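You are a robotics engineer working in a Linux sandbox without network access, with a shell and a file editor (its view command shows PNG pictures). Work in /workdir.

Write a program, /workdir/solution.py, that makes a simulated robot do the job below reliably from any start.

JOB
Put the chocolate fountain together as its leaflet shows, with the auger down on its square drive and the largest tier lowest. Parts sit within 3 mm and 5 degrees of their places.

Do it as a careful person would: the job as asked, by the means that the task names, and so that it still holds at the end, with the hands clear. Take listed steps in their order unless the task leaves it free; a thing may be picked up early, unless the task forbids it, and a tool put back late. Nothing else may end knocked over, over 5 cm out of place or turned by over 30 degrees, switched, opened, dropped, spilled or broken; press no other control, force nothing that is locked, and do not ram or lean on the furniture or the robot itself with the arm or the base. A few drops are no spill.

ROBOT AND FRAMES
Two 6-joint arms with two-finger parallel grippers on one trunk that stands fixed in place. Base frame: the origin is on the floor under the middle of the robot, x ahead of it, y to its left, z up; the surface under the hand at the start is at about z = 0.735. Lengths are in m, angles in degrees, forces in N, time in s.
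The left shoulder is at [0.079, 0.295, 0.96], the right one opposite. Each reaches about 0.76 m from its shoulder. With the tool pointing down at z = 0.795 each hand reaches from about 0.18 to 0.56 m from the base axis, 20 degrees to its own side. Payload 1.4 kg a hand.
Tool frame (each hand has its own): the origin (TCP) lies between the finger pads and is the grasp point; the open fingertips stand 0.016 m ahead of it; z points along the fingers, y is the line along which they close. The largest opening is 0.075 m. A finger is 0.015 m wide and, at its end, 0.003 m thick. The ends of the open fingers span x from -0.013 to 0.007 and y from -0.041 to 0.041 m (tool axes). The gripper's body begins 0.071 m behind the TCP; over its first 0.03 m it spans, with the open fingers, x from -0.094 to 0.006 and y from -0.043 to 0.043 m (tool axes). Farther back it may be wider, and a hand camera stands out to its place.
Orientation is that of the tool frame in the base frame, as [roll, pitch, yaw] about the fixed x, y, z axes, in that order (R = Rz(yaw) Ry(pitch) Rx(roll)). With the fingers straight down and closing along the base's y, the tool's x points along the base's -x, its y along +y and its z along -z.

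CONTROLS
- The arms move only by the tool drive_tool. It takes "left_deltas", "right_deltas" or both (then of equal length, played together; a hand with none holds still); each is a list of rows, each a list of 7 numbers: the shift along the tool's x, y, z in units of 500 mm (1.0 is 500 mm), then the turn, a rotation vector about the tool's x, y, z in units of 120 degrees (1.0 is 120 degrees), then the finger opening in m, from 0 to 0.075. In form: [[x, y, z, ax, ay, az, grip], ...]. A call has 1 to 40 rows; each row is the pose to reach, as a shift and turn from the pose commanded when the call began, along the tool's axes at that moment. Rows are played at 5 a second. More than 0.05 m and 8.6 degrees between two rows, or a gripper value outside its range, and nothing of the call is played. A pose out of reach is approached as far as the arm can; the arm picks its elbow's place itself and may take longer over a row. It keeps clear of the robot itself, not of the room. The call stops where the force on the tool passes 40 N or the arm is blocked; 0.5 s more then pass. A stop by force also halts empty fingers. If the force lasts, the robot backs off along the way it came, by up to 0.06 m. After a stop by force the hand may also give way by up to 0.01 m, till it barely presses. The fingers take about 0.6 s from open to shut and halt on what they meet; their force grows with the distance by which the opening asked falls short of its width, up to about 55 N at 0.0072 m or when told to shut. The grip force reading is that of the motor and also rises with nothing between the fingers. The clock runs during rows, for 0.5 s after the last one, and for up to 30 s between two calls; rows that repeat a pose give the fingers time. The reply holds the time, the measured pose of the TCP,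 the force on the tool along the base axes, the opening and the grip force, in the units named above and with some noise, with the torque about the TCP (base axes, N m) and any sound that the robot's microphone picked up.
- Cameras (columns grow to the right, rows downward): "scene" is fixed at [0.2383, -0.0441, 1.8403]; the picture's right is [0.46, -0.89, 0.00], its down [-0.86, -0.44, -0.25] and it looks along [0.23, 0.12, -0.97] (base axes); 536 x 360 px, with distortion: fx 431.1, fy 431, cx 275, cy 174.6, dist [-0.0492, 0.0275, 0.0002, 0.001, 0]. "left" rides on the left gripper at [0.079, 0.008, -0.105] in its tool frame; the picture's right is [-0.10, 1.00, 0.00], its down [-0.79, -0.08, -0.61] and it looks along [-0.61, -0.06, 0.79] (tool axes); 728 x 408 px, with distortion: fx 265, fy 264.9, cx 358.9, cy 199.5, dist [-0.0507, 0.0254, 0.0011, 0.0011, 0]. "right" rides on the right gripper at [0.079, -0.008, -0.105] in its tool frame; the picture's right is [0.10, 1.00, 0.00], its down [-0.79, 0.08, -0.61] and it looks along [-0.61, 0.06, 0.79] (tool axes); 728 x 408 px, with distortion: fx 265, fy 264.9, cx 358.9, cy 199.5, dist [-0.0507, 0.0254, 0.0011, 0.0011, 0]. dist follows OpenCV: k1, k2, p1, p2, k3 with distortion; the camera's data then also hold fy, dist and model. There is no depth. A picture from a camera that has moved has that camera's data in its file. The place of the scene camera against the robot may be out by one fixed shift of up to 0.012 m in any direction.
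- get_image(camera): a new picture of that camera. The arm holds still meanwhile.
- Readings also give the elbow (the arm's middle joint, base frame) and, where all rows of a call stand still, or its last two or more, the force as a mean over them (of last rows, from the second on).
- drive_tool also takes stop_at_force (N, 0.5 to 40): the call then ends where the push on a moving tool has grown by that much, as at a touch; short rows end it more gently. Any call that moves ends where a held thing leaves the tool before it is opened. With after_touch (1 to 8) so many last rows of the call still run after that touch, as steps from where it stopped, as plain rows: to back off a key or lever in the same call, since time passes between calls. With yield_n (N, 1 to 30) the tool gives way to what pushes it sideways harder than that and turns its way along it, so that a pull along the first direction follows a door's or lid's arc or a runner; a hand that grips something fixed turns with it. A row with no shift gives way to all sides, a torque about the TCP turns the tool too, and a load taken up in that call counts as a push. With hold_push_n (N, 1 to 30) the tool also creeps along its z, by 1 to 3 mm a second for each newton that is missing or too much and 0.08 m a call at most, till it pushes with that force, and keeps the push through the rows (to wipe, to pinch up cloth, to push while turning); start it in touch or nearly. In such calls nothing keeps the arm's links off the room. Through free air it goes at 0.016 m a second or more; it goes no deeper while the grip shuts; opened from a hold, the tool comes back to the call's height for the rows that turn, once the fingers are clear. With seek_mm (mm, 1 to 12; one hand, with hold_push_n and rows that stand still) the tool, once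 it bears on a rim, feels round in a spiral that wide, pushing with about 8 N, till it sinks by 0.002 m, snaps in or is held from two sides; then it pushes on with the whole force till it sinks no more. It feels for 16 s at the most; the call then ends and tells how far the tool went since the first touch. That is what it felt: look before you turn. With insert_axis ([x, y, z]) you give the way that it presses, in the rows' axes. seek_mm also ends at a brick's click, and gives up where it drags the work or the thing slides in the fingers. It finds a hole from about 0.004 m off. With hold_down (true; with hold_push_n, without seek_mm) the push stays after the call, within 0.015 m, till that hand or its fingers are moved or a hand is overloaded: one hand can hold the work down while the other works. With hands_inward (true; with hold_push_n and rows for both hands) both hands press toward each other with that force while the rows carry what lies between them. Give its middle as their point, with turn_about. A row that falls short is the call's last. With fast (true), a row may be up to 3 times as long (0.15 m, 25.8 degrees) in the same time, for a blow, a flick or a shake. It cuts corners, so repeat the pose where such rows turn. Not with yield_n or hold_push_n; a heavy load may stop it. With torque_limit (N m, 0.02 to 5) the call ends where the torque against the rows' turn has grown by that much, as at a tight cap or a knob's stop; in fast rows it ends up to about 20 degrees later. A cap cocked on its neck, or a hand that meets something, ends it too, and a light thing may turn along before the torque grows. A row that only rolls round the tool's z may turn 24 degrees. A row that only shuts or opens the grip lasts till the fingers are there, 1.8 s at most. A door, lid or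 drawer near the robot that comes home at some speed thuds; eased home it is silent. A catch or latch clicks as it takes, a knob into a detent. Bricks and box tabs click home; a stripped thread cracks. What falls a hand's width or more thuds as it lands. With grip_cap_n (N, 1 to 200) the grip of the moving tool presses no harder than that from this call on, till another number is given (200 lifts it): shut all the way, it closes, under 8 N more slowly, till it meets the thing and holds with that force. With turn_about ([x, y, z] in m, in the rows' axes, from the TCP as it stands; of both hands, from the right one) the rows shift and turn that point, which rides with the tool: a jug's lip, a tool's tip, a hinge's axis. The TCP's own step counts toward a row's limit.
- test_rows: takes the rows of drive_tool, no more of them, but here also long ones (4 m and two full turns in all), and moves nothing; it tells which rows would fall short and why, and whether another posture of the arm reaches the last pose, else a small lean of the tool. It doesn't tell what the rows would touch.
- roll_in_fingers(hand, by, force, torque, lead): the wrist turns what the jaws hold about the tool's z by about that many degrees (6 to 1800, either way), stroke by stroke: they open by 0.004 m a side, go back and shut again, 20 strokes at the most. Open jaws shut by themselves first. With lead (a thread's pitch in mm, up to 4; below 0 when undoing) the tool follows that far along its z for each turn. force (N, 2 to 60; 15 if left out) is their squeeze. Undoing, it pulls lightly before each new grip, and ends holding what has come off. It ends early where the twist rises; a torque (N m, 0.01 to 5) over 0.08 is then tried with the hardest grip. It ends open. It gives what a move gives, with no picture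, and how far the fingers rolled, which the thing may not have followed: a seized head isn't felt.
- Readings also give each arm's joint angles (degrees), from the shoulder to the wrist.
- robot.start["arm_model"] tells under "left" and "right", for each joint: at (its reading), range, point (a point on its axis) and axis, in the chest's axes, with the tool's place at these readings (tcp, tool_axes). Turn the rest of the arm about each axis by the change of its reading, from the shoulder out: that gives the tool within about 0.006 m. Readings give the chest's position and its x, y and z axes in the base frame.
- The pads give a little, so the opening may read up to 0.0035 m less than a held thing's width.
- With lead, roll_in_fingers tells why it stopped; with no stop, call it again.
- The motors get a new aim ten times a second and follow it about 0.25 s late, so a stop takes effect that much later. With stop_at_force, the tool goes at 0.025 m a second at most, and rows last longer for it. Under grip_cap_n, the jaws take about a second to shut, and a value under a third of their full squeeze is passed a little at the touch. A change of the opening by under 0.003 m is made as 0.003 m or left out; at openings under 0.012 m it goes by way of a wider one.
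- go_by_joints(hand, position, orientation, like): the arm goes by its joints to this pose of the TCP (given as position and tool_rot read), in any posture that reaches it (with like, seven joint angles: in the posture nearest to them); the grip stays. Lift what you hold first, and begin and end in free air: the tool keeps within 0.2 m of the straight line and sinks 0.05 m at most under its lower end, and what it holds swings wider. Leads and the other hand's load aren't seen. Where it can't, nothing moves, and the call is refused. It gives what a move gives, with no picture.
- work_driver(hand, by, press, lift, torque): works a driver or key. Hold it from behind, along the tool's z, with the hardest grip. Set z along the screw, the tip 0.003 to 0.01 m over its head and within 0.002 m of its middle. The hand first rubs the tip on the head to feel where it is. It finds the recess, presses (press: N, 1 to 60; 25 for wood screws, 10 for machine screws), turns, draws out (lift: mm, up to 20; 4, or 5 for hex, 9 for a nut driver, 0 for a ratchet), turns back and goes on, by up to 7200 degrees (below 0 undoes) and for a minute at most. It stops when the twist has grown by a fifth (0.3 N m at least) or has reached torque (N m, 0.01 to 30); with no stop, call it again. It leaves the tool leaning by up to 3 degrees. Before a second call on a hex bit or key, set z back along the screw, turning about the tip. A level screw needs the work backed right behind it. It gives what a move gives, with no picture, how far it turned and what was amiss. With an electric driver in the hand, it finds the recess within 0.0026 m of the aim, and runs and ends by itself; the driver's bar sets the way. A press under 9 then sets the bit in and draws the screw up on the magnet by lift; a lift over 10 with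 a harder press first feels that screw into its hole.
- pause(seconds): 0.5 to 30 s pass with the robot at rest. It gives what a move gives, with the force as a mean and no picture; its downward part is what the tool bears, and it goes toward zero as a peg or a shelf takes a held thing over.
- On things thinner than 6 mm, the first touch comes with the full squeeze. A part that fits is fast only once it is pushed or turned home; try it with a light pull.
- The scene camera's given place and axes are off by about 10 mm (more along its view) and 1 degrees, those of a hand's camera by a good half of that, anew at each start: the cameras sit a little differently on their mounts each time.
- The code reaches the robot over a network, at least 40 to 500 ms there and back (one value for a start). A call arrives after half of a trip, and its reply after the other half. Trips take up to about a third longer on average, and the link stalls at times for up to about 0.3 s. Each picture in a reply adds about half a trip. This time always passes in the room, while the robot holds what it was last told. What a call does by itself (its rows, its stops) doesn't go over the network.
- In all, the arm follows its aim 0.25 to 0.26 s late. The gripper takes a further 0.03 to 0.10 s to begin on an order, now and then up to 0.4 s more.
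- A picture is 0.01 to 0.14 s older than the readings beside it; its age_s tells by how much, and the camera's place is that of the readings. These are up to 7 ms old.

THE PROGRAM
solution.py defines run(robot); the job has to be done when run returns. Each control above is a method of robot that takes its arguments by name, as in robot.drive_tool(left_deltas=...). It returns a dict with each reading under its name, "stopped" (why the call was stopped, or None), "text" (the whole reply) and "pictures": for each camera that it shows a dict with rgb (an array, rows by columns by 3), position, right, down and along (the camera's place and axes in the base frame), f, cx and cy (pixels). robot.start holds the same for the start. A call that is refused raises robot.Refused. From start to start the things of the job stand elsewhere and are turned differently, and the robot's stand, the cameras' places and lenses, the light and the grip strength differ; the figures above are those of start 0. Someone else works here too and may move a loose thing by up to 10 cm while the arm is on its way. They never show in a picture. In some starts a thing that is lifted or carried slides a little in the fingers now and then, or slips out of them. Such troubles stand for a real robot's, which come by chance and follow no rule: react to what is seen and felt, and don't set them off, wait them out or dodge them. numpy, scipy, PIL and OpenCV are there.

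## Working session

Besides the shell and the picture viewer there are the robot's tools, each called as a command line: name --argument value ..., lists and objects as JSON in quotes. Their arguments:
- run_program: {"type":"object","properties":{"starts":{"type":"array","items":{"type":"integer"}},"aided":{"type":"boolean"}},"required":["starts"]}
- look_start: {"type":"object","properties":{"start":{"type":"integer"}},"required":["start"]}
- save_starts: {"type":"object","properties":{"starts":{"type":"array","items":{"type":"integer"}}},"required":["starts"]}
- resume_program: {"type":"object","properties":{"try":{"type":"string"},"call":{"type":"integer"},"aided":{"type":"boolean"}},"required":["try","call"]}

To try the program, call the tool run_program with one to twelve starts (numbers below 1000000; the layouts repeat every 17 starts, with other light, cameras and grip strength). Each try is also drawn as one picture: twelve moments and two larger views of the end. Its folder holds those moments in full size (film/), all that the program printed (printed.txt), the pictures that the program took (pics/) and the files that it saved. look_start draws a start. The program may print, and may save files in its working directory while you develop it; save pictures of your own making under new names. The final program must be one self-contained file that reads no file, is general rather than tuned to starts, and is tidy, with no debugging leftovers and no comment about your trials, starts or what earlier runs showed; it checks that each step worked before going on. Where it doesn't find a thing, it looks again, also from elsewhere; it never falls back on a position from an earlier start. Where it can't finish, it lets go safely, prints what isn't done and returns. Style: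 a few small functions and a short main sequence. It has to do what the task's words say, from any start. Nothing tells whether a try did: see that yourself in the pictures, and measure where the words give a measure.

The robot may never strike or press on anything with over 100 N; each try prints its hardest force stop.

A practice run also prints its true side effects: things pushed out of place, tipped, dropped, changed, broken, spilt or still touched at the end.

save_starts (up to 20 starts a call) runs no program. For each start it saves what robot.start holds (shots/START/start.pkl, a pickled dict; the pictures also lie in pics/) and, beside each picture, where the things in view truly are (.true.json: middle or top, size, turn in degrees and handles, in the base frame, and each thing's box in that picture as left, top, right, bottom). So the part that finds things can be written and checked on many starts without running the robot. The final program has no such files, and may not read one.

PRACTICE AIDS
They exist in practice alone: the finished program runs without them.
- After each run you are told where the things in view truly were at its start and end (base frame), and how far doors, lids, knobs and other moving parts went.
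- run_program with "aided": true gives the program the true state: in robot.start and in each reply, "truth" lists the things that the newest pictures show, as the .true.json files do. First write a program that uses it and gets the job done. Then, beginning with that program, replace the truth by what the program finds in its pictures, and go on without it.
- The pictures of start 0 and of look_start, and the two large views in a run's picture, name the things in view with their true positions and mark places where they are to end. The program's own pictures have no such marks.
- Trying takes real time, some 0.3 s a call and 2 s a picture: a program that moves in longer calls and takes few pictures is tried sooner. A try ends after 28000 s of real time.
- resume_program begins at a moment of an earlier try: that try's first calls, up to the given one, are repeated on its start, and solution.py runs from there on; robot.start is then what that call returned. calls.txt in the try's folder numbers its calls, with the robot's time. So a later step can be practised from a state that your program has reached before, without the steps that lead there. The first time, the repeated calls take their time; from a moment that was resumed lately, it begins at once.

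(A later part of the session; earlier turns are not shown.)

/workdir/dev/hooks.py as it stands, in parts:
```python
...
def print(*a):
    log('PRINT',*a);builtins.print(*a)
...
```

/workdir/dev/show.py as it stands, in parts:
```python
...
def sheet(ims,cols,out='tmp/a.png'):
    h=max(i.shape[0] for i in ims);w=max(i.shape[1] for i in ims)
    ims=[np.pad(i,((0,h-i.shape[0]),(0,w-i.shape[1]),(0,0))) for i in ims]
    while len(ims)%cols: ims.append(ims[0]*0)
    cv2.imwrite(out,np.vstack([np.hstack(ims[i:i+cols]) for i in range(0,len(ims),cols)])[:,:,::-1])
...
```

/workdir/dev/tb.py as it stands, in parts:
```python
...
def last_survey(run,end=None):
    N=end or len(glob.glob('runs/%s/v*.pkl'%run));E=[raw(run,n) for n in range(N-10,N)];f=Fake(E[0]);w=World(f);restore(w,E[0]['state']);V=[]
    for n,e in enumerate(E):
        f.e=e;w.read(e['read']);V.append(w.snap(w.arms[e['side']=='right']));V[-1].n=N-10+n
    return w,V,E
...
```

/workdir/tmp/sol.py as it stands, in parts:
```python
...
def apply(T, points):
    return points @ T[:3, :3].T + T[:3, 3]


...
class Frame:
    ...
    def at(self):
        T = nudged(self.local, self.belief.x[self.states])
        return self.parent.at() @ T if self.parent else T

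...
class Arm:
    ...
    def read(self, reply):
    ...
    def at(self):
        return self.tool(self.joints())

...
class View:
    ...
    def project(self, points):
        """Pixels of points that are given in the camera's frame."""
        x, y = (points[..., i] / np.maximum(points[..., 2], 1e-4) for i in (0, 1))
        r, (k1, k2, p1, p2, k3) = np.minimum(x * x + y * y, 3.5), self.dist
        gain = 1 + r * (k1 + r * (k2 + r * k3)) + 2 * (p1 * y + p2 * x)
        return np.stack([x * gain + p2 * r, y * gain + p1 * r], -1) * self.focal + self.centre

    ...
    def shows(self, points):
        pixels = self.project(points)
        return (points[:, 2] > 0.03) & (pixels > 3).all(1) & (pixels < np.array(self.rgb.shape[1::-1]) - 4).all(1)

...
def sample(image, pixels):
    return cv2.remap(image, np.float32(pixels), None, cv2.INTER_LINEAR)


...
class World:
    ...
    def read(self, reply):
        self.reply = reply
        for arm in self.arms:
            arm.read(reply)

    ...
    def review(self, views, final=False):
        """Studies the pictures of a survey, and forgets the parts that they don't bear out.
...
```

```bash
cd /workdir && ls; ls dev; ls -d runs/018*; cat build.sh; cat dev/dbg.py dev/hooks.py dev/exp3.py; cat dev/sm.sh dev/lg.sh dev/fin.py
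```

```text
build.sh
dev
pics
runs
shots
solution.py
src
start0
tmp
ba.py
ba2.py
ba3.py
base.py
blk.sh
dbg.py
ds.py
e1.py
e2.py
e3.py
e4.py
e5.py
ed.py
exp1.py
exp2.py
exp3.py
fin.py
free.py
hooks.py
kin.py
lg.sh
mkresume.py
mm.sh
mock.py
ov.py
refit.py
refit2.py
reg.py
replay.py
rp.sh
shapes.py
show.py
sm.sh
st.py
sv.py
t1.py
t2.py
tb.py
tb.sh
vis.py
x1.py
x2.py
x3.py
zoom.py
runs/018_start83
runs/018_start85
runs/018_start86
runs/018_start87
runs/018_start90
runs/018_start91
runs/018_start93
runs/018_start96
#!/bin/bash
cd /workdir; cat src/[1-9]*.py > solution.py
if [ "$1" != final ]; then cat dev/dbg.py dev/hooks.py "$@" >> solution.py; fi
python3 -c "import ast;ast.parse(open('solution.py').read())"
np.set_printoptions(precision=2,suppress=True,linewidth=200)
def draw(w,view,k=1,txt=''):
    im=cv2.resize(np.uint8(view.rgb.clip(0,255)),None,fx=k,fy=k,interpolation=cv2.INTER_CUBIC)
    for p in [w.mat]+w.known():
        T=inv(view.T)@p.at();o=seen_outline(view,p.shape,T,view.hands+w.things(p),4);m=getattr(view,"match",{}).get(p,np.nan)
        col=(0,160,255) if m!=m else (0,255,0) if m>0.4 else (255,0,255)
        for u in view.project(apply(T,o[:,:3])): cv2.circle(im,tuple(np.round(((u+.5)*k-.5)*16).astype(int)),10,col,-1,cv2.LINE_AA,4)
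    im=np.ascontiguousarray(im[::-1,::-1]);cv2.putText(im,str(txt),(5,20),0,0.6,(0,255,255),2)
    return im
def truth_name(p): return {'base':'fountain base'}.get(p.name,'tower tube' if 'tube' in p.name else p.name)


# ---- debug hooks
import pickle,time,traceback,os,builtins
CAP=800
DBG=dict(n=0,calls=0,truth={},t0=time.time())
def log(*a):
    with open('log.txt','a') as f: builtins.print(*a,file=f)
def print(*a):
    log('PRINT',*a);builtins.print(*a)
def note_truth(o,w):
    out=''
    for t in o.get('truth') or []:
        if 'board' in t['name'] or 'leaflet' in t['name']: continue
        k=(t['name'],tuple(t['centre']),t['tilt'],t['yaw'] if t['name'] in('auger','fountain base') else 0)
        if any(a.held and truth_name(a.held)==t['name'] and norm(middle(a.held.at(),a.held.shape)-t['centre'])<0.04 for a in w.arms):
            out='T%s/%d'%((np.array(t['centre'])/MM).round().astype(int),t['tilt'])+('/%d'%k[3] if k[3] else '');continue
        L=DBG['truth'].setdefault(t['name'],[])
        if not any(norm(np.subtract(k[1],j[1]))<0.0019 and abs(k[2]-j[2])<2 and abs(k[3]-j[3])<3 for j in L[-(4 if 'tube' in k[0] else 1):]): L.append(k);log('      TRUTH',*k)
    return out
_snap=World.snap
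def snap(self,arm):
    g=self.robot.get_image;got=[]
    class P:
        def get_image(_,camera): got.append(g(camera=camera));return got[0]
    r=self.robot;self.robot=P();v=_snap(self,arm);self.robot=r;DBG['calls']+=1
    v.n=DBG['n'];DBG['n']+=1;note_truth(got[0],self)
    pickle.dump(dict(side=arm.side,pic=got[0]['pictures'][arm.side],truth=got[0].get('truth'),read={k:x for k,x in self.reply.items() if k not in('pictures','truth','arm_model')},state=dump(self)),open('v%03d.pkl'%v.n,'wb'))
    return v
World.snap=snap
def frames_of(w): return [w.mat,*w.parts,w.goal]
def dump(w):
    F=[None,*w.arms,*frames_of(w)];plain=lambda o:{k:v for k,v in vars(o).items() if v is None or isinstance(v,(np.ndarray,np.generic,float,int,bool,str))}
    return dict(x=w.belief.x.copy(),P=w.belief.P.copy(),calls=DBG['calls'],w=plain(w),parts=[(F.index(p.parent),plain(p)) for p in frames_of(w)],arms=[(F.index(a.held),plain(a)) for a in w.arms])
def restore(w,d):
    F=[None,*w.arms,*frames_of(w)];w.belief.x=d['x'].copy();w.belief.P=d['P'].copy();vars(w).update(d['w'])
    for p,(i,v) in zip(frames_of(w),d['parts']): vars(p).update(v);p.parent=F[i]
    for a,(i,v) in zip(w.arms,d['arms']): vars(a).update(v);a.held=F[i]
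def rel(w,p,G=None):
    G=seat(w,p) if G is None else G;T=inv(G)@p.at();R=G[:3,:3]
    return '%s@%s t%s'%(p.name,(R@T[:3,3]/MM).round(1),((R@T[:3,2])[:2]/DEG).round(1))+(' y%.0f'%(np.arctan2(T[1,0],T[0,0])/DEG) if p.shape is AUGER else '')
_look=World.look
def look(self,arm,*a,**k):
    T0=arm.at();H=[(x,x.held,inv(x.at())@x.held.at()) for x in self.arms if x.held]
    v=_look(self,arm,*a,**k)
    log('    look',v.n,arm.side[0],'c%d'%DBG['calls'],' '.join('%s:%d'%(p.name[:4],m*100) for p,m in v.match.items() if m>=0),'d',((arm.at()-T0)[:3,3]/MM).round(1),*['%s dh%s'%(rel(self,p),(offset(G,inv(x.at())@p.at())[:5]/[MM,MM,MM,DEG,DEG]).round(1)) for x,p,G in H])
    cv2.imwrite('o%03d.jpg'%v.n,draw(self,v,1.5,v.n)[:,:,::-1])
    return v
World.look=look
_init=World.__init__
def init(self,robot):
    class R:
        def __getattr__(_,k): return getattr(robot,k)
        def drive_tool(_,**k): DBG['calls']+=1;return robot.drive_tool(**k)
    _init(self,R())
World.__init__=init
_drive=drive
def drive(world,arm,corners,*a,**k):
    if DBG['calls']>CAP: raise SystemError('cap')
    try: return _drive(world,arm,corners,*a,**k)
    finally:
        o=world.reply
        e=((arm.at()-arm.tool(corners[-1]))[:3,3]/MM+arm.lead/MM).round(1) if len(corners) else ''
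        near=arm.held and norm(arm.held.at()[:2,3]-world.goal.at()[:2,3])<0.03
        log('  drive',arm.side[0],'t%.0f/%.0f'%(o['clock'],time.time()-DBG['t0']),(arm.at()[:3,3]/MM).round().astype(int),'e',e,'L',(arm.lead/MM).round(1),'F',np.round(o[arm.side+'_wrist_force']).astype(int),'g%.1f/%.0f'%(arm.gap/MM,o[arm.side+'_finger_force']),rel(world,arm.held,world.goal.at()) if near else '',note_truth(o,world),('STOP '+o['stopped']) if o['stopped'] else '',*['NOTE '+l for l in o['text'].split('\n') if 'sound' in l or 'short' in l or 'heard' in l])
def traced(name,after=None):
    f=globals()[name]
    def g(*a,**k):
        log(name.upper(),*[getattr(x,'name',getattr(x,'side','')) for x in a[1:]],'c%d'%DBG['calls'],'rt%.0f'%(time.time()-DBG['t0']))
        r=f(*a,**k)
        if after: log(' =',name,after(r,*a))
        return r
    globals()[name]=g
traced('survey',lambda r,w,*a:[(p.name,middle(p.at(),p.shape).round(3).tolist(),round(np.arccos(min(1,p.at()[2,2]))/DEG)) if p.known else p.name+' MISSING' for p in w.parts if not(p.placed and p.parent)])
traced('measure_drive',lambda r,w:w.drive_turn/DEG)
traced('plan',lambda r,w,p,pk,m:(r[0].side,'tilts',[round(np.arctan2(-T[2,0],-T[2,2])/DEG) for T in r[1:3]],'q',[(r[0].solve(T)/DEG).round() for T in r[1:3] if r[0].solve(T) is not None],'cost %.1f'%cheapest(pk,m)[0],'' if r[3] is None else 'STAGE %s'%r[3][:3,2:].T))
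traced('pick');traced('carry');traced('set_down',lambda r,w,*a:[rel(w,p) for p in w.parts if not p.placed][0]);traced('descend');traced('withdraw')
np.set_printoptions(precision=2,suppress=True,linewidth=200)
DROPS={'auger':2,'lower tube':1,'large tier':1};LAST='middle tube';RNG=[None];ARMED={}
_drive3=drive
def drive(world,arm,corners,pace=0.035):
    p=arm.held
    if RNG[0] is None: RNG[0]=np.random.default_rng(int(world.robot.start['pictures']['scene']['rgb'].sum()))
    if p and DROPS.get(p.name) and len(corners):
        if p.name not in ARMED: ARMED[p.name]=RNG[0].uniform()<0.35
        if ARMED[p.name] or pace==0.028:
            path=in_steps(arm,[arm.joints(),*corners],0.01,3*DEG);k=max(1,int(len(path)*(RNG[0].uniform(0.4,0.9) if ARMED[p.name] else RNG[0].uniform(0.05,0.5))))
            _drive3(world,arm,path[:k],pace);log('DROP',p.name,p.at()[:3,3].round(3));DROPS[p.name]-=1;del ARMED[p.name]
            arm.held=None;p.known=False;arm.grip=opening(p.shape);_drive3(world,arm,path[k:k+2][-1:],pace)
            raise Trouble('it slipped out of the fingers')
    return _drive3(world,arm,corners,pace)
_persist=persist
def persist(world,part,done,patience):
    return not(done is seated and part.name==LAST) and _persist(world,part,done,patience)
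_run=run
def run(robot):
    try: _run(robot)
    except Exception: log(traceback.format_exc());builtins.print('CRASH')
for d in runs/$1*; do echo -n "== ${d##*start} $(grep -o 'rt[0-9]*' $d/log.txt | tail -1) "; grep -E '^[A-Z]' $d/log.txt | grep -v '^PLAN' | sed 's/ c[0-9]* rt.*//; s/DESCEND.*/d/; s/SET_DOWN.*/v/; s/CARRY /:/; s/PICK /| /; s/:left/l/; s/:right/r/; s/PRINT [a-z ]*: /!/; s/it is no longer.*/gone/; s/it slipped.*/slip/; s/it or the.*/unseen/; s/SURVEY/S/; s/MEASURE_DRIVE/M/; s/WITHDRAW/W/; s/PRINT The.*/OK/; s/ tube//; s/ tier//' | tr '\n' ' ' | sed 's/d d/dd/g; s/d d/dd/g; s/ v /:/g'; echo; done
# lg.sh run from to : log without drive lines unless D=1
f=runs/$1/log.txt; sed -n "/$2/,/${3:-ZZZZ}/p" $f | if [ -z "$D" ]; then grep -v '^  drive' ; else cat; fi | sed 's/  */ /g; s/\[ /[/g' | cut -c1-${W:-170} | head -${N:-100}
# final truths from the logs: offsets from the base axis
import sys,re,glob,numpy as np
for f in sorted(glob.glob('runs/%s*/log.txt'%sys.argv[1])):
    T=[(n,np.array(eval(c)),int(t)) for n,c,t in re.findall(r'TRUTH ([a-z ]+) (\([^)]*\)) (\d+)',open(f).read())]
    b=[c for n,c,t in T if n=='fountain base'][-1];D={}
    for n,c,t in T:
        if np.hypot(*(c-b)[:2])<0.02: D[n[:5]+('%d'%round((c[2]-0.849)/0.05) if 'tube' in n else '')]=((c-b)[:2]*1000).round().astype(int).tolist(),t
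    print(f.split('/')[1],' '.join('%s%s%s'%(k,str(v[0]).replace(' ',''),'/%d'%v[1] if v[1] else '') for k,v in D.items() if k!='fount'))
```

```bash
cd /workdir && bash dev/sm.sh 018; cat dev/st.py; cat dev/ov.py; cat dev/mkresume.py; N=120 bash dev/lg.sh 018_start90 'PICK auger' | grep -v TRUTH.*tube | cut -c1-150
```

```text
== 83 rt691 S | basin l:dd M | auger l DROP auger [0.51 0.1  0.87] !slip S | auger !gone S | auger !no grip was found | auger !no grip was found | auger !no grip was found | auger !no grip was found | auger !no grip was found | auger !no grip was found | auger !no grip was found W PRINT Not done: auger, lower, large, middle tube, medium tier, upper tube, small tier, crown 
== 85 rt1126 S | basin l:dd M | auger DROP auger [0.58 0.21 0.78] !slip S | auger !gone S | auger !gone S !unseen S | auger !gone S | auger !gone S | auger !no grip was found | auger !no grip was found W PRINT Not done: auger, lower, large, middle tube, medium tier, upper tube, small tier, crown 
== 86 rt790 S | basin l:dd M | auger DROP auger [0.46 0.13 0.78] !slip S | auger !the fingers missed it S | auger !no grip was found | auger !no grip was found | auger !no grip was found | auger !no grip was found | auger !no grip was found | auger !no grip was found | auger !no grip was found W PRINT Not done: auger, lower, large, middle tube, medium tier, upper tube, small tier, crown 
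== 87 rt603 S | basin l:dd M | auger l DROP auger [0.41 0.16 0.82] !slip S | auger !no grip was found | auger !no grip was found | auger !no grip was found | auger !no grip was found | auger !no grip was found | auger !no grip was found | auger !no grip was found | auger !no grip was found W PRINT Not done: auger, lower, large, middle tube, medium tier, upper tube, small tier, crown 
== 90 rt2547 S | basin l:dd M | auger DROP auger [0.47 0.01 0.8 ] !slip S !unseen S | auger r DROP auger [ 0.47 -0.04  0.88] !slip S | auger l:dddd | auger:d | auger:d | auger:d | auger:d | auger:d | auger:d | auger:d | auger:d | auger:d | auger:d | auger:d | auger:d | auger:d | auger:d W PRINT Not done: auger, lower, large, middle tube, medium tier, upper tube, small tier, crown 
== 91 rt570 S | basin l:dd M | auger l DROP auger [0.48 0.05 0.86] !slip S | auger !no grip was found | auger !no grip was found | auger !no grip was found | auger !no grip was found | auger !no grip was found | auger !no grip was found | auger !no grip was found | auger !no grip was found W PRINT Not done: auger, lower, large, middle tube, medium tier, upper tube, small tier, crown 
== 93 rt1398 S | basin l:dd M | auger DROP auger [0.56 0.15 0.76] !slip S | auger DROP auger [0.56 0.15 0.76] !slip S | auger l:d | lower l DROP lower [0.42 0.17 0.9 ] !slip S | lower l:dddd | large DROP large [ 0.61 -0.3   0.78] !slip S | large r:dd W PRINT Not done: middle, medium, upper tube, small tier, crown 
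== 96 rt652 S | basin l:dd M | auger l DROP auger [0.47 0.15 0.85] !slip S !unseen S | auger !no grip was found | auger !no grip was found | auger !no grip was found | auger !no grip was found | auger !no grip was found | auger !no grip was found | auger !no grip was found W PRINT Not done: auger, lower, large, middle tube, medium tier, upper tube, small tier, crown 
# loads a recorded state: w,v=loadv(run,n)
import sys,pickle,os,glob
exec(''.join(open(f).read() for f in sorted(glob.glob(os.environ.get("SRC","src")+'/[1-9]*.py')))+open('dev/dbg.py').read()+open('dev/mock.py').read())
h=open('dev/hooks.py').read();exec(h[h.index('def frames_of'):h.index('def rel(')])
sys.path.insert(0,'dev');from show import sheet
class Fake:
    Refused=Mock.Refused
    def __init__(s,e): s.start=e['read'];s.e=e
    def get_image(s,camera): return {'pictures':{camera:s.e['pic']}}
def raw(run,n): return pickle.load(open('runs/%s/v%03d.pkl'%(run,n),'rb'))
def loadv(run,n):
    e=raw(run,n);w=World(Fake(e));restore(w,e['state']);v=w.snap(w.arms[e['side']=='right']);v.n=n;v.truth=e['truth'];w.due=next((p for p in w.parts if not p.placed),None)
    return w,v
def settrunk(w,run):
    tb=[t for n in range(10) for t in raw(run,n)['truth'] if t['name']=='fountain board'][0]
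    w.trunk=w.mat.at()@inv(pose((*tb['centre'][:2],BOARD),UP*(tb['yaw']+90)*DEG))
import sys,cv2,numpy as np
sys.path.insert(0,'dev');from show import sheet
run=sys.argv[1];k=float(sys.argv[3]) if len(sys.argv)>3 else 0.667
ims=[cv2.imread(f'{run}/o{i:03d}.jpg') for i in eval(sys.argv[2])]
crop=eval(sys.argv[4]) if len(sys.argv)>4 else (0,0,1092,612)
ims=[cv2.resize(i[crop[1]:crop[3],crop[0]:crop[2],::-1],None,fx=k,fy=k,interpolation=cv2.INTER_AREA if k<1 else cv2.INTER_CUBIC) for i in ims if i is not None]
sheet(ims,max(1,min(len(ims),1500//ims[0].shape[1])))
import sys,pickle,base64,zlib
e=pickle.load(open('runs/%s/v%03d.pkl'%(sys.argv[1],int(sys.argv[2])),'rb'));d=e['state']
open('tmp/state.py','w').write('import base64,zlib\nSTATE=pickle.loads(zlib.decompress(base64.b64decode(%r)))\n'%base64.b64encode(zlib.compress(pickle.dumps(d)))+'''def resumed(robot):
    w=World(robot);restore(w,STATE);DBG['calls']=STATE['calls'];DBG['n']=%d;return w
'''%(int(sys.argv[2])+1))
print('call',d['calls'])
PICK auger c64 rt375
PLAN auger c64 rt382
 = plan ('right', 'tilts', [30, 30], 'q', [array([37., 36., 74., 41., 93., 6.]), array([24., 14., 91., 46., 86., -6.])], 'cost 1.3', '')
 look 24 r c66 auge:55 mat:91 d [0.4 -0.1 0.1]
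 look 25 r c68 basi:85 auge:63 mat:92 d [0.2 -0.5 0.1]
 look 26 r c71 basi:87 auge:63 mat:95 d [-0.3 0.6 0. ] auger@[28.9 124.9 -62. ] t[-0.3 -0.1] y-1 dh[0.7 -0.8 0.1 0. -0.3]
DROP auger [0.47 0.01 0.8 ]
 TRUTH auger (0.438, -0.024, 0.845) 26 -85.0
PRINT auger: it slipped out of the fingers
SURVEY c73 rt415
 = survey [('base', [0.44, -0.12, 0.778], 0), 'auger MISSING', ('lower tube', [0.312, 0.019, 0.777], 0), ('large tier', [0.538, -0.462, 0.76], 9), ('m
PRINT auger: it or the base isn't to be seen
SURVEY c95 rt567
 = survey [('base', [0.44, -0.12, 0.778], 0), ('auger', [0.444, -0.018, 0.844], 26), ('lower tube', [0.312, 0.02, 0.777], 0), ('large tier', [0.538, -
PICK auger c117 rt679
PLAN auger c117 rt684
 = plan ('right', 'tilts', [36, 25], 'q', [array([28., 15., 109., 25., 60., -75.]), array([23., 20., 82., 54., 82., -16.])], 'cost 1.4', '')
 look 47 r c119 auge:47 lowe:82 midd:70 uppe:91 mat:98 d [0.2 -1.1 -0.5]
 look 48 r c121 basi:99 auge:44 lowe:83 midd:89 uppe:90 mat:95 d [-0.6 0.5 -0.2]
 look 49 r c124 basi:99 auge:48 lowe:84 midd:84 uppe:91 mat:96 d [-0.1 0.6 0.5] auger@[30.7 126.7 -41.2] t[-18.3 -17.5] y-27 dh[-0. -0.9 -0.5 -0.1 0.3
 look 50 r c126 auge:48 lowe:85 midd:88 uppe:95 mat:93 d [-0.1 -0.2 -0.2] auger@[28.8 123.8 12.6] t[-17.7 -17. ] y-27 dh[0.1 -0.2 -0. -0.1 0. ]
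CARRY right c126 rt736
PLAN auger c126 rt736
 = plan ('right', 'tilts', [37, 25], 'q', [array([28., 11., 100., 38., 59., -74.]), array([23., 20., 82., 55., 83., -16.])], 'cost 0.7', '')
DROP auger [0.47 -0.04 0.88]
 TRUTH auger (0.389, -0.12, 0.824) 80 148.0
PRINT auger: it slipped out of the fingers
SURVEY c128 rt747
 = survey [('base', [0.44, -0.12, 0.778], 0), ('auger', [0.391, -0.118, 0.825], 80), ('lower tube', [0.312, 0.02, 0.777], 0), ('large tier', [0.538, -
PICK auger c150 rt824
PLAN auger c150 rt826
 = plan ('left', 'tilts', [-8, 70], 'q', [array([70., 46., 81., 28., 108., -69.]), array([47., 23., 107., -18., 88., 0.])], 'cost 4.4', '')
 look 61 l c153 basi:96 auge:56 larg:79 midd:87 medi:95 smal:89 crow:80 mat:99 d [-1.2 -1. 0.3]
 look 62 l c155 basi:98 auge:61 larg:87 midd:70 medi:96 smal:97 crow:78 mat:98 d [-2. -0.4 -0.4]
 look 63 l c159 basi:99 auge:57 larg:83 midd:67 medi:98 smal:95 crow:81 mat:98 d [-0.3 -0.3 -0.1] auger@[18.6 52.6 -0.8] t[-44.9 -34. ] y-13 dh[-0.9 -
 look 64 l c161 basi:94 auge:54 larg:81 midd:83 medi:91 smal:93 crow:85 mat:96 d [0.3 0.1 -0.1] auger@[17.7 53. 53.7] t[-44.9 -34. ] y-14 dh[0.2 0.1 -
CARRY left c161 rt885
PLAN auger c161 rt885
 = plan ('left', 'tilts', [-9, 70], 'q', [array([69., 46., 66., 47., 106., -70.]), array([47., 23., 106., -18., 87., -0.])], 'cost 1.8', '')
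SET_DOWN left c162 rt894
 look 65 l c164 auge:63 d [-0. -0. -0.] auger@[-1.4 0.1 36.9] t[-0. -0.4] y89 dh[0.2 0.3 -0.1 0.1 -0.1]
 look 66 r c165 basi:79 auge:66 mat:99 d [0. -0.5 -0.2] auger@[-0.8 1. 38.9] t[-0. -0.5] y89 dh[1. 0.6 0.2 0.2 -0.3]
DESCEND left c165 rt903
 look 67 l c171 auge:61 d [0. 0. 0.] auger@[-0.2 -0.9 26.8] t[-0. -0.] y90 dh[-0.1 0.4 -0.1 0.1 0. ]
 look 68 r c172 basi:79 auge:63 mat:99 d [0. -0.1 -0. ] auger@[-0.4 -0.5 27.2] t[0.1 -0.2] y90 dh[0.5 0.3 0. 0.1 -0.2]
DESCEND left c172 rt925
 look 69 l c179 auge:62 d [-0. -0. 0.] auger@[3.2 -3.1 22.6] t[-0.9 0.8] y90 dh[0.1 0.2 -0.1 0.1 -0. ]
 look 70 r c180 basi:82 auge:65 mat:98 d [-0.1 0.1 -0. ] auger@[3. -2.5 22.7] t[-0.8 0.6] y90 dh[0.5 0.3 0. 0.1 -0.2]
DESCEND left c180 rt962
 look 71 l c189 auge:61 d [0. -0.1 0.1] auger@[3.7 -2.3 21.9] t[-0.6 0.7] y84 dh[0.7 1.4 -0.1 0.5 -0.2]
 look 72 r c190 basi:81 auge:61 mat:98 d [-0. -0.1 -0.1] auger@[2.7 0. 21.8] t[-0.2 0. ] y84 dh[1.6 1.1 0.1 0.4 -0.6]
DESCEND left c190 rt1013
 look 73 l c202 auge:63 d [0. -0. 0.] auger@[2.4 -0.1 3.2] t[-0.7 0.3] y102 dh[0.8 0.2 -0.1 0.1 -0.3]
 look 74 r c203 basi:83 auge:65 mat:98 d [-0. -0. -0.1] auger@[2.3 1.3 4.1] t[-0.4 0. ] y102 dh[1.2 0.7 0.1 0.3 -0.4]
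 TRUTH auger (0.435, -0.125, 0.895) 0 -86.0
 look 75 l c205 auge:50 d [-0.2 -0.1 -0.2]
 look 76 l c207 auge:64 d [0.6 0.8 -0.3]
 look 77 r c208 basi:80 auge:66 mat:98 d [-0. 0. 0.]
 = set_down auger@[0. 0. 4.8] t[0.4 0.4] y90
PICK auger c208 rt1105
PLAN auger c208 rt1108
 = plan ('right', 'tilts', [30, 30], 'q', [array([25., 15., 89., 47., 92., 4.]), array([25., 15., 91., 45., 92., 4.])], 'cost 1.3', '')
 look 78 r c211 basi:76 auge:50 mat:99 d [0.1 -0.1 -0.1]
 look 79 r c213 basi:81 auge:57 mat:99 d [-0.6 1.3 -0.1]
 look 80 r c216 basi:76 auge:54 mat:99 d [0.1 0.5 0.3] auger@[0.1 -0.3 5.9] t[-0.3 0.1] y94 dh[-0.4 0.1 -0.3 -0.1 0.1]
SET_DOWN right c216 rt1132
 look 81 r c218 basi:75 auge:53 mat:99 d [0.1 -0.1 0. ] auger@[0.1 -0.1 5.8] t[-0.3 0.1] y94 dh[-0.1 -0.1 -0.1 -0. 0. ]
 look 82 l c219 basi:86 auge:72 medi:96 crow:80 mat:89 d [-0.9 -0.7 -0. ] auger@[0.2 -0. 5.5] t[-0.2 0.1] y94 dh[0. -0.1 -0.2 0.1 0. ]
DESCEND right c219 rt1154
 look 83 r c225 basi:81 auge:53 mat:99 d [0. 0.1 0. ] auger@[2.1 0.6 5.8] t[-0.7 -0.4] y90 dh[-0.4 1.1 -0.1 0.4 0.1]
 look 84 l c226 basi:86 auge:67 medi:96 crow:78 mat:90 d [0.3 0.4 -0. ] auger@[1.3 0.4 5.7] t[-0.5 -0.3] y90 dh[-0.2 0.6 -0. 0.2 0.1]
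 TRUTH auger (0.435, -0.125, 0.895) 0 -91.0
 look 85 r c228 basi:79 auge:63 mat:99 d [0.4 0.2 0.6]
 look 86 r c230 basi:78 auge:50 mat:99 d [0.2 -0.4 0. ]
 look 87 l c231 basi:87 auge:66 medi:96 crow:78 mat:87 d [-0.1 -0. -0.1]
 = set_down auger@[0.3 0. 5. ] t[-0.2 -0.2] y90
PICK auger c231 rt1220
PLAN auger c231 rt1222
 = plan ('right', 'tilts', [30, 30], 'q', [array([25., 14., 90., 46., 92., 4.]), array([25., 15., 91., 45., 92., 4.])], 'cost 1.3', '')
 look 88 r c234 basi:77 auge:52 mat:98 d [-0.1 0.3 0.1]
 look 89 r c236 basi:82 auge:60 mat:99 d [-0.1 -0.1 -0.1]
 look 90 r c240 basi:79 auge:64 mat:99 d [0.1 -0.3 -0.1] auger@[0.2 -0.1 5.8] t[-0. -0.4] y86 dh[0.5 -0.3 0.2 -0.1 -0.3]
SET_DOWN right c240 rt1248
 look 91 r c242 basi:79 auge:63 mat:99 d [-0. -0. -0.] auger@[0.1 -0.3 5.8] t[-0. -0.3] y85 dh[-0.2 0.1 0. 0. 0. ]
 look 92 l c243 basi:86 auge:71 medi:94 crow:82 mat:62 d [-0.3 -0.4 0.3] auger@[0.3 -0.1 5.2] t[0. -0.3] y86 dh[0.1 -0.2 -0.4 0. 0. ]
DESCEND right c243 rt1263
 look 93 r c249 basi:80 auge:49 mat:99 d [0.2 0.5 0.5] auger@[2.2 0.6 5. ] t[-0.9 -0.1] y90 dh[-0.9 0.9 -0.1 0.3 0.3]
 look 94 l c250 basi:88 auge:73 medi:95 crow:81 mat:90 d [0. 0. 0.] auger@[1.2 0.2 5. ] t[-0.5 0.1] y90 dh[-0.3 0.8 0. 0.3 0.1]
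 TRUTH auger (0.435, -0.125, 0.895) 0 -87.0
 look 95 r c252 basi:71 auge:57 mat:99 d [-0.2 0. -0.2]
 look 96 r c254 basi:76 auge:61 mat:99 d [0.2 -0.3 0.1]
 look 97 l c255 basi:88 auge:71 medi:95 crow:79 mat:89 d [-0.1 -0. -0. ]
 = set_down auger@[0.2 0.1 4.5] t[-0.2 -0.1] y90
PICK auger c255 rt1331
PLAN auger c255 rt1333
 = plan ('right', 'tilts', [30, 30], 'q', [array([25., 14., 90., 46., 92., 4.]), array([25., 15., 91., 45., 92., 4.])], 'cost 1.3', '')
 look 98 r c258 basi:78 auge:56 mat:99 d [-0.3 1.1 0.1]
 look 99 r c260 basi:84 auge:60 mat:99 d [-0.3 -0.4 -0.4]
 look 100 r c263 basi:79 auge:59 mat:99 d [0.4 -0.4 0.2] auger@[0.1 0.1 5.6] t[-0.3 -0.2] y88 dh[0.8 0.7 -0. 0.1 -0.2]
SET_DOWN right c263 rt1356
 look 101 r c265 basi:81 auge:58 mat:98 d [0. -0.1 0. ] auger@[0. -0. 5.7] t[-0.2 -0.2] y88 dh[-0.1 0.2 0.1 0. 0. ]
 look 102 l c266 basi:87 auge:68 medi:93 crow:81 mat:88 d [-0.5 -0.1 -0.4] auger@[0.1 0. 5.6] t[-0.2 -0.2] y88 dh[0. -0. -0.1 0.1 0. ]
DESCEND right c266 rt1370
 look 103 r c271 basi:79 auge:55 mat:99 d [-0. 0.5 0.2] auger@[0.3 -0.4 5.4] t[-0.3 -0.1] y89 dh[-0.6 0.8 -0. 0.3 0.2]
 look 104 l c272 basi:86 auge:65 medi:91 crow:78 mat:89 d [0.3 -0.2 0.6] auger@[0.2 -0.4 5.4] t[-0.2 -0.1] y90 dh[-0. 0.1 0. 0.1 0. ]
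 look 105 r c274 basi:73 auge:60 mat:99 d [0. 0. 0.1]
 look 106 r c276 basi:79 auge:60 mat:98 d [0.1 -0.3 0. ]
 look 107 l c277 basi:86 auge:72 medi:92 crow:79 mat:88 d [-0.3 0. -0.2]
 = set_down auger@[0.2 -0.1 4.8] t[-0.3 -0.1] y90
PICK auger c277 rt1422
PLAN auger c277 rt1425
 = plan ('right', 'tilts', [30, 30], 'q', [array([25., 14., 91., 46., 92., 4.]), array([25., 15., 91., 45., 92., 4.])], 'cost 1.3', '')
 look 108 r c280 basi:79 auge:55 mat:99 d [-0.2 0.6 -0.1]
 look 109 r c282 basi:80 auge:59 mat:99 d [0.3 -0.3 0.2]
 look 110 r c285 basi:77 auge:68 mat:99 d [-0.1 -0.6 -0.3] auger@[0.4 -0.2 5.6] t[-0.4 -0.5] y84 dh[1. -0.7 0.2 -0. -0.3]
SET_DOWN right c285 rt1447
 look 111 r c287 basi:77 auge:65 mat:99 d [-0.1 -0. -0. ] auger@[0.2 -0.2 5.6] t[-0.3 -0.5] y84 dh[-0.1 0.1 0. 0. 0. ]
 look 112 l c288 basi:90 auge:68 medi:95 crow:82 mat:91 d [-0.8 -0.3 -0.4] auger@[0.3 -0.1 5.3] t[-0.3 -0.4] y84 dh[0. -0.1 -0.2 0.1 0. ]
DESCEND right c288 rt1464
 look 113 r c294 basi:80 auge:58 mat:99 d [0.1 0.4 0.3] auger@[1.3 0.3 5.3] t[-0.6 -0.2] y90 dh[-0.7 0.5 0. 0.2 0.2]
```

```bash
cd /workdir && for s in 83 85 86 87 91 96; do echo == $s; sed -n '/DROP auger/,$p' runs/018_start$s/log.txt | grep -E "TRUTH auger|= survey|look .*auge|PRINT|= plan" | sed -E "s/.*(\('auger'[^)]*\)|auger MISSING).*/  S \1/" | uniq | cut -c1-140 | head -22; done; grep -n "def why" -A14 dev/*.py | head -30
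```

```text
== 83
      TRUTH auger (0.543, 0.071, 0.844) 31 -89.0
PRINT auger: it slipped out of the fingers
      TRUTH auger (0.572, 0.031, 0.766) 103 -164.0
  S ('auger', [0.559, 0.056, 0.775], 62)
 = plan ('right', 'tilts', [7, 65], 'q', [array([ 46.,  61.,  54.,  39.,  88., -78.]), array([ 34.,  11., 117., -12.,  93.,   2.])], 'cost 3
    look 38 r c103 basi:79 auge:27 lowe:75 uppe:79 mat:99 d [-0.5  0.8 -0.5]
PRINT auger: it is no longer where it was
  S ('auger', [0.575, 0.037, 0.763], 108)
PRINT auger: no grip was found
PRINT Not done: auger, lower tube, large tier, middle tube, medium tier, upper tube, small tier, crown
== 85
      TRUTH auger (0.531, 0.2, 0.846) 23 -91.0
PRINT auger: it slipped out of the fingers
  S ('auger', [0.337, 0.373, 0.751], 82)
 = plan ('left', 'tilts', [-12, 70], 'q', [array([ 18.,  26., 130.,  29., 101., -74.]), array([ 11.,  27.,  96.,   4.,  35., -31.])], 'cost 
    look 37 l c98 base:81 basi:46 auge:43 lowe:75 uppe:78 mat:75 d [-0.6  1.5 -0.2]
    look 38 l c100 auge:26 lowe:80 mat:99 d [ 0.5 -0.8 -0.1]
PRINT auger: it is no longer where it was
  S ('auger', [0.34, 0.365, 0.749], 86)
 = plan ('left', 'tilts', [-16, 70], 'q', [array([ 23.,  27., 133.,  24., 105., -73.]), array([ 11.,  26.,  96.,   4.,  35., -31.])], 'cost 
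    look 49 l c125 base:82 basi:49 auge:28 lowe:78 uppe:80 mat:97 d [-0.9  1.2 -0.3]
PRINT auger: it is no longer where it was
  S auger MISSING
PRINT auger: it or the base isn't to be seen
  S ('auger', [0.333, 0.369, 0.75], 86)
 = plan ('left', 'tilts', [-15, 70], 'q', [array([ 26.,  19., 152.,  -3., 111., -70.]), array([ 23.,  14., 118., -21.,  82.,  -3.])], 'cost 
    look 70 l c171 base:91 basi:55 auge:30 lowe:76 midd:77 uppe:74 mat:41 d [-0.9  0.6 -0.2]
PRINT auger: it is no longer where it was
  S ('auger', [0.327, 0.376, 0.749], 89)
 = plan ('left', 'tilts', [-19, 70], 'q', [array([ 26.,  24., 147.,   2., 114., -64.]), array([ 34.,  17., 113., -16., 120.,  13.])], 'cost 
    look 81 l c195 basi:58 auge:54 lowe:76 midd:82 uppe:79 mat:81 d [ 0.2  0.3 -0.2]
    look 82 l c197 auge:29 lowe:67 uppe:81 d [ 0.1 -0.8  0.1]
PRINT auger: it is no longer where it was
== 86
      TRUTH auger (0.582, 0.096, 0.747) 90 -177.0
PRINT auger: it slipped out of the fingers
      TRUTH auger (0.594, 0.099, 0.747) 90 164.0
  S ('auger', [0.216, 0.286, 0.748], 89)
 = plan ('left', 'tilts', [1, 0], 'q', [array([ 39.,  13., 150.,  18.,  88., -50.]), array([-11.,  28., 124.,  29.,  90.,  88.])], 'cost inf
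    look 37 l c97 base:97 basi:67 auge:57 lowe:81 uppe:87 mat:100 d [-0.4  1.8 -0.3]
    look 38 l c102 auge:39 lowe:90 uppe:67 d [-0.9 -1.   0.1]
PRINT auger: the fingers missed it
  S ('auger', [0.433, 0.001, 0.819], 137)
PRINT auger: no grip was found
PRINT Not done: auger, lower tube, large tier, middle tube, medium tier, upper tube, small tier, crown
== 87
      TRUTH auger (0.416, 0.133, 0.847) 15 -90.0
PRINT auger: it slipped out of the fingers
  S ('auger', [0.405, 0.128, 0.833], 171)
PRINT auger: no grip was found
PRINT Not done: auger, lower tube, large tier, middle tube, medium tier, upper tube, small tier, crown
== 91
      TRUTH auger (0.597, 0.096, 0.782) 93 -123.0
PRINT auger: it slipped out of the fingers
      TRUTH auger (0.6, 0.097, 0.776) 116 -155.0
  S ('auger', [0.598, 0.097, 0.778], 116)
PRINT auger: no grip was found
PRINT Not done: auger, lower tube, large tier, middle tube, medium tier, upper tube, small tier, crown
== 96
      TRUTH auger (0.516, 0.1, 0.767) 106 -154.0
PRINT auger: it slipped out of the fingers
  S auger MISSING
PRINT auger: it or the base isn't to be seen
  S ('auger', [0.524, 0.101, 0.768], 106)
PRINT auger: no grip was found
PRINT Not done: auger, lower tube, large tier, middle tube, medium tier, upper tube, small tier, crown
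dev/mock.py:34:def why(w,arm,q):
dev/mock.py-35-    O=Obstacles(w,arm);B=arm.bodies(q,arm.gap);N='tipa tipb fina finb cam body rail wrist fore1 fore2 upper load'.split()
dev/mock.py-36-    if arm.held: B.append((arm.tool(q)@inv(arm.at())@arm.held.at(),arm.held.shape.hull))
dev/mock.py-37-    o=w.other(arm);C=[(p.name,apply(p.at(),p.shape.cloud)) for p in w.known() if p is not arm.held]+[('o-'+n,apply(T,b.cloud)) for n,(T,b) in zip(N,o.bodies(o.joints(),OPEN))]
dev/mock.py-38-    R=[(b.distance(inv(T),c),n,m) for n,(T,b) in zip(N,B) for m,c in C]+[(s.distance(k,apply(T,b.corners)),n,m) for n,(T,b) in zip(N,B) for m,(k,s) in zip(('leaflet','table','board','keepout','shelf'),O.solids)]
dev/mock.py-39-    d,n,m=min(R);return '%.0f:%s/%s'%(d/MM,n,m)
```

```bash
cd /workdir && ls runs/018_start87 | head -20; ls runs/018_start87/film; python3 - <<'E'
import sys,cv2,glob
sys.path.insert(0,'dev');from show import sheet
ims=[]
for s in (83,85,86,87,91,96):
    f=sorted(glob.glob(f'runs/018_start{s}/film/*'))
    print(f[-3:])
E
```

```text
calls.txt
film
film.png
log.txt
o010.jpg
o011.jpg
o012.jpg
o013.jpg
o014.jpg
o015.jpg
o016.jpg
o017.jpg
o018.jpg
o019.jpg
o020.jpg
o021.jpg
o022.jpg
o023.jpg
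o024.jpg
o025.jpg
00_0s.png
01_13s.png
02_32s.png
03_72s.png
04_86s.png
05_102s.png
06_123s.png
07_136s.png
08_154s.png
09_178s.png
10_211s.png
11_252s.png
['runs/018_start83/film/09_263s.png', 'runs/018_start83/film/10_294s.png', 'runs/018_start83/film/11_346s.png']
['runs/018_start85/film/09_428s.png', 'runs/018_start85/film/10_529s.png', 'runs/018_start85/film/11_663s.png']
['runs/018_start86/film/09_283s.png', 'runs/018_start86/film/10_338s.png', 'runs/018_start86/film/11_397s.png']
['runs/018_start87/film/09_178s.png', 'runs/018_start87/film/10_211s.png', 'runs/018_start87/film/11_252s.png']
['runs/018_start91/film/09_180s.png', 'runs/018_start91/film/10_217s.png', 'runs/018_start91/film/11_249s.png']
['runs/018_start96/film/09_202s.png', 'runs/018_start96/film/10_254s.png', 'runs/018_start96/film/11_305s.png']
```

```bash
cd /workdir && python3 - <<'E'
import sys,cv2,glob
sys.path.insert(0,'dev');from show import sheet
ims=[cv2.resize(cv2.imread(f'runs/018_start{s}/o037.jpg')[:,:,::-1],(728,408)) for s in (85,86)]
for s in (85,87,91,96):
    f=sorted(glob.glob(f'runs/018_start{s}/film/*'))
    im=cv2.imread(f[-1])[:,:,::-1];print(im.shape);ims.append(cv2.resize(im,(728,408)))
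sheet(ims,2)
E
cat dev/tb.py dev/tb.sh
```

```text
(400, 640, 3)
(400, 640, 3)
(400, 640, 3)
(400, 640, 3)
# re-detection in the last survey of runs: tb.py run:partindex,..
exec(open('dev/sv.py').read().split("if __name__")[0])
def last_survey(run,end=None):
    N=end or len(glob.glob('runs/%s/v*.pkl'%run));E=[raw(run,n) for n in range(N-10,N)];f=Fake(E[0]);w=World(f);restore(w,E[0]['state']);V=[]
    for n,e in enumerate(E):
        f.e=e;w.read(e['read']);V.append(w.snap(w.arms[e['side']=='right']));V[-1].n=N-10+n
    return w,V,E
def crops(w,V,p,c,k=2,n=3):
    out=[]
    for v in sorted(V,key=lambda v:norm(v.T[:3,3]-c)):
        l=apply(inv(v.T),c)[None]
        if v.shows(l) and sample(v.free,v.project(l)[None]/4)[0,0]>.5 and len(out)<n:
            im=np.pad(draw(w,v,k),((125,125),(125,125),(0,0)));u=((np.array([728,408])-v.project(l)[0])*k).astype(int);out.append(im[u[1]:u[1]+250,u[0]:u[0]+250].copy())
    return out
if __name__=='__main__':
  ims=[]
  for a in sys.argv[2:]:
    run,ids=a.split(':');w,V,E=last_survey(run);w.review(V);w.find(V);w.review(V)
    for i in map(int,ids.split(',')):
        p=w.parts[i];before=errors(w,E,[p]);p.known=False;t0=time.time();J=[];w.judge=lambda *a:J.append(World.judge(w,*a)) or J[-1]
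        w.recover(V,p);t1=time.time();k=p.known;w.rest(p,best_of(J[-24:])[1]);j0=errors(w,E,[p]);w.review(V);w.review(V,True);S=np.array([j[0] for j in J]);c=middle(p.at(),p.shape)
        print(run,'first %.2f #%d other %.2f seat %.2f second %.2f'%(S[:-24].max(),S[:-24].argmax(),max([s for s,T in J if norm(middle(T,p.shape)-c)>0.04],default=0),S[:2].max(),S[-24:].max()),j0,'final',errors(w,E,[p]),[round(100*v.match[p]) for v in V if v.match[p]>=0],'%.0fs'%(t1-t0),'yaw%.0f'%(offset(w.mat.at(),p.at())[5]/DEG) if i==2 else '',flush=True)
        k=p.known;p.known=True;ims+=crops(w,V,p,middle(p.at(),p.shape));p.known=k
  sheet(ims,6);os.rename('tmp/a.png','tmp/%s.png'%sys.argv[1])
export OMP_NUM_THREADS=1 OPENBLAS_NUM_THREADS=1
(python3 dev/tb.py b 017_start68:2,3 017_start69:2 017_start70:2 017_start74:2 017_start75:2 > tmp/o1.txt 2>&1 & python3 dev/tb.py c 017_start77:2,9 017_start80:2,6 017_start83:8,9 > tmp/o2.txt 2>&1; wait); cat tmp/o1.txt tmp/o2.txt | tr -d "'" | sed 's/017_start//; s/\[auger/[/g'
```

View /workdir/tmp/a.png

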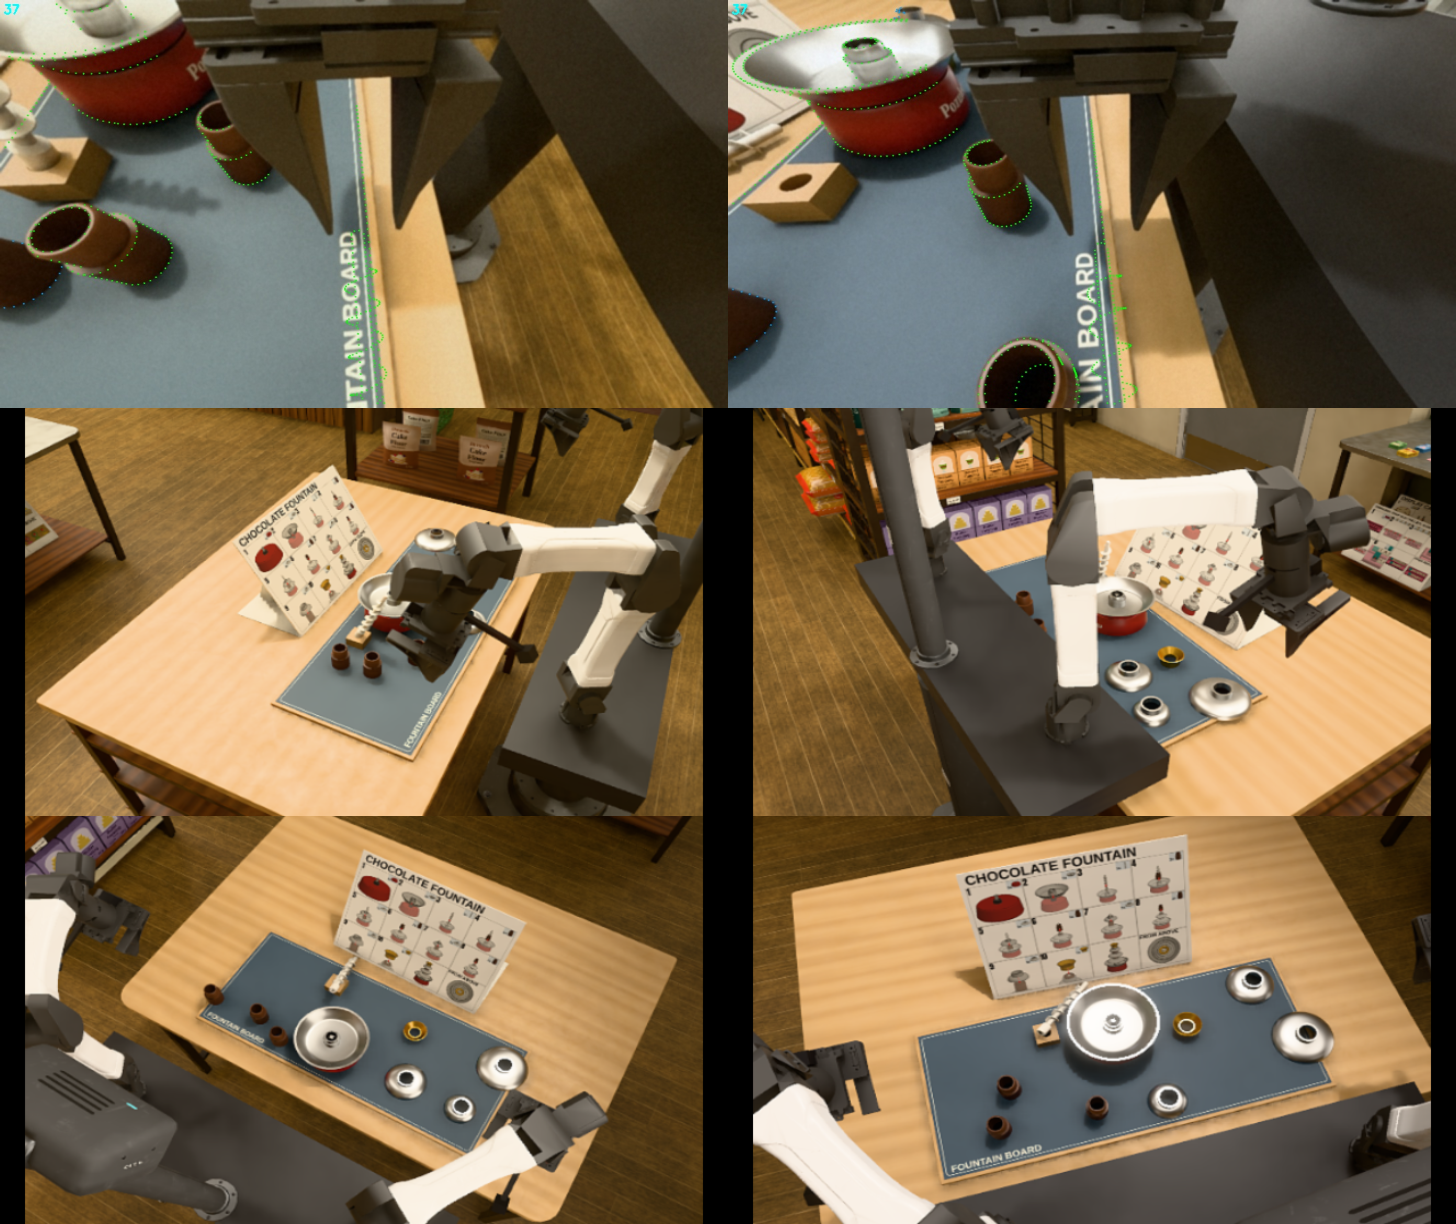

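```bash
cd /workdir && export OMP_NUM_THREADS=1 OPENBLAS_NUM_THREADS=1 && cat dev/sv.py | head -30; cat dev/ed.py; cat > tmp/t.py <<'E'
exec(open('dev/tb.py').read().split("if __name__=='__main__':")[0])
ims=[]
for run in ('018_start85','018_start87','018_start91','018_start96'):
    w,V,E=last_survey(run);w.review(V)
    x,y=np.mgrid[-0.17:0.4:0.002,-0.39:0.39:0.002];P=apply(w.mat.at(),np.dstack([x,y,0*x]));tot=0;cnt=1e-3
    for v in V:
        l=apply(inv(v.T),P);px=v.project(l);wt=(sample(v.free,px/4)*v.shows(l.reshape(-1,3)).reshape(x.shape)/(l**2).sum(2)**3)[...,None]
        tot=tot+wt*sample(v.rgb,px);cnt=cnt+wt
    ims.append(np.uint8((tot/cnt).clip(0,255)))
sheet(ims,2)
E
python3 tmp/t.py
```

```text
# replays the first survey of recorded runs: sv.py pattern
exec(open('dev/st.py').read())
def first_survey(run):
    E=[raw(run,n) for n in range(10)];f=Fake(E[0]);w=World(f);V=[]
    for e in E:
        f.e=e;w.read(e['read']);V.append(w.snap(w.arms[e['side']=='right']))
    global tour
    tour=lambda world,arm,stray:[v for v in V if v.arm is arm]
    survey(w);return w,V,E
def errors(w,E,parts=None):
    T={(t['name'],tuple(t['centre'])):t for e in E for t in e['truth']};b=[t for t in T.values() if t['name']=='fountain board'][0]
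    X=pose((*b['centre'][:2],BOARD),UP*(b['yaw']+90)*DEG)@inv(w.mat.at());o=[]
    for p in parts or w.parts:
        if not p.known: o.append(p.name+' MISSING');continue
        c=middle(X@p.at(),p.shape)+UP*0.009*(p is w.base);t=min((t for t in T.values() if t['name']==truth_name(p)),key=lambda t:norm(c-t['centre']),default=None)
        if t is None: o.append(p.name+' PHANTOM %s'%c);continue
        d=norm(c-t['centre'])/MM;a=np.arccos(min(1,p.at()[2,2]))/DEG
        if d>6 or abs(a-t['tilt'])>4 or parts: o.append('%s d%.0f t%.0f/%d'%(p.name,d,a,t['tilt']))
    return o
if __name__=='__main__':
  for d in sorted(sum((glob.glob('runs/'+a) for a in sys.argv[1:]),[])):
    t0=time.time();w,V,E=first_survey(d[5:]);P=w.belief.P.copy()
    sh=[round(w.measure(v,v.arm,OPEN_FINGERS,2)*100) for v in V]
    print(d[5:],'%.0fs'%(time.time()-t0),*[(offset(MOUNTS[a.side],inv(a.at())@a.camera.at())[:3]/MM).round() for a in w.arms],sorted(sh[:5])[2],sorted(sh[5:])[2],'yaw %.0f'%(offset(w.mat.at(),w.auger.at())[5]/DEG),errors(w,E),flush=True)
def sub(f,a,b):
    f=full(f);s=open(f).read();assert a in s,(f,a);open(f,'w').write(s.replace(a,b,1))
def between(f,a,b,new):
    f=full(f);s=open(f).read();i=s.index(a);j=s.index(b,i) if b else len(s);open(f,'w').write(s[:i]+new+s[j:])
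def full(f):
    import glob
    return glob.glob('src/%d_*.py'%f)[0] if isinstance(f,int) else f
```

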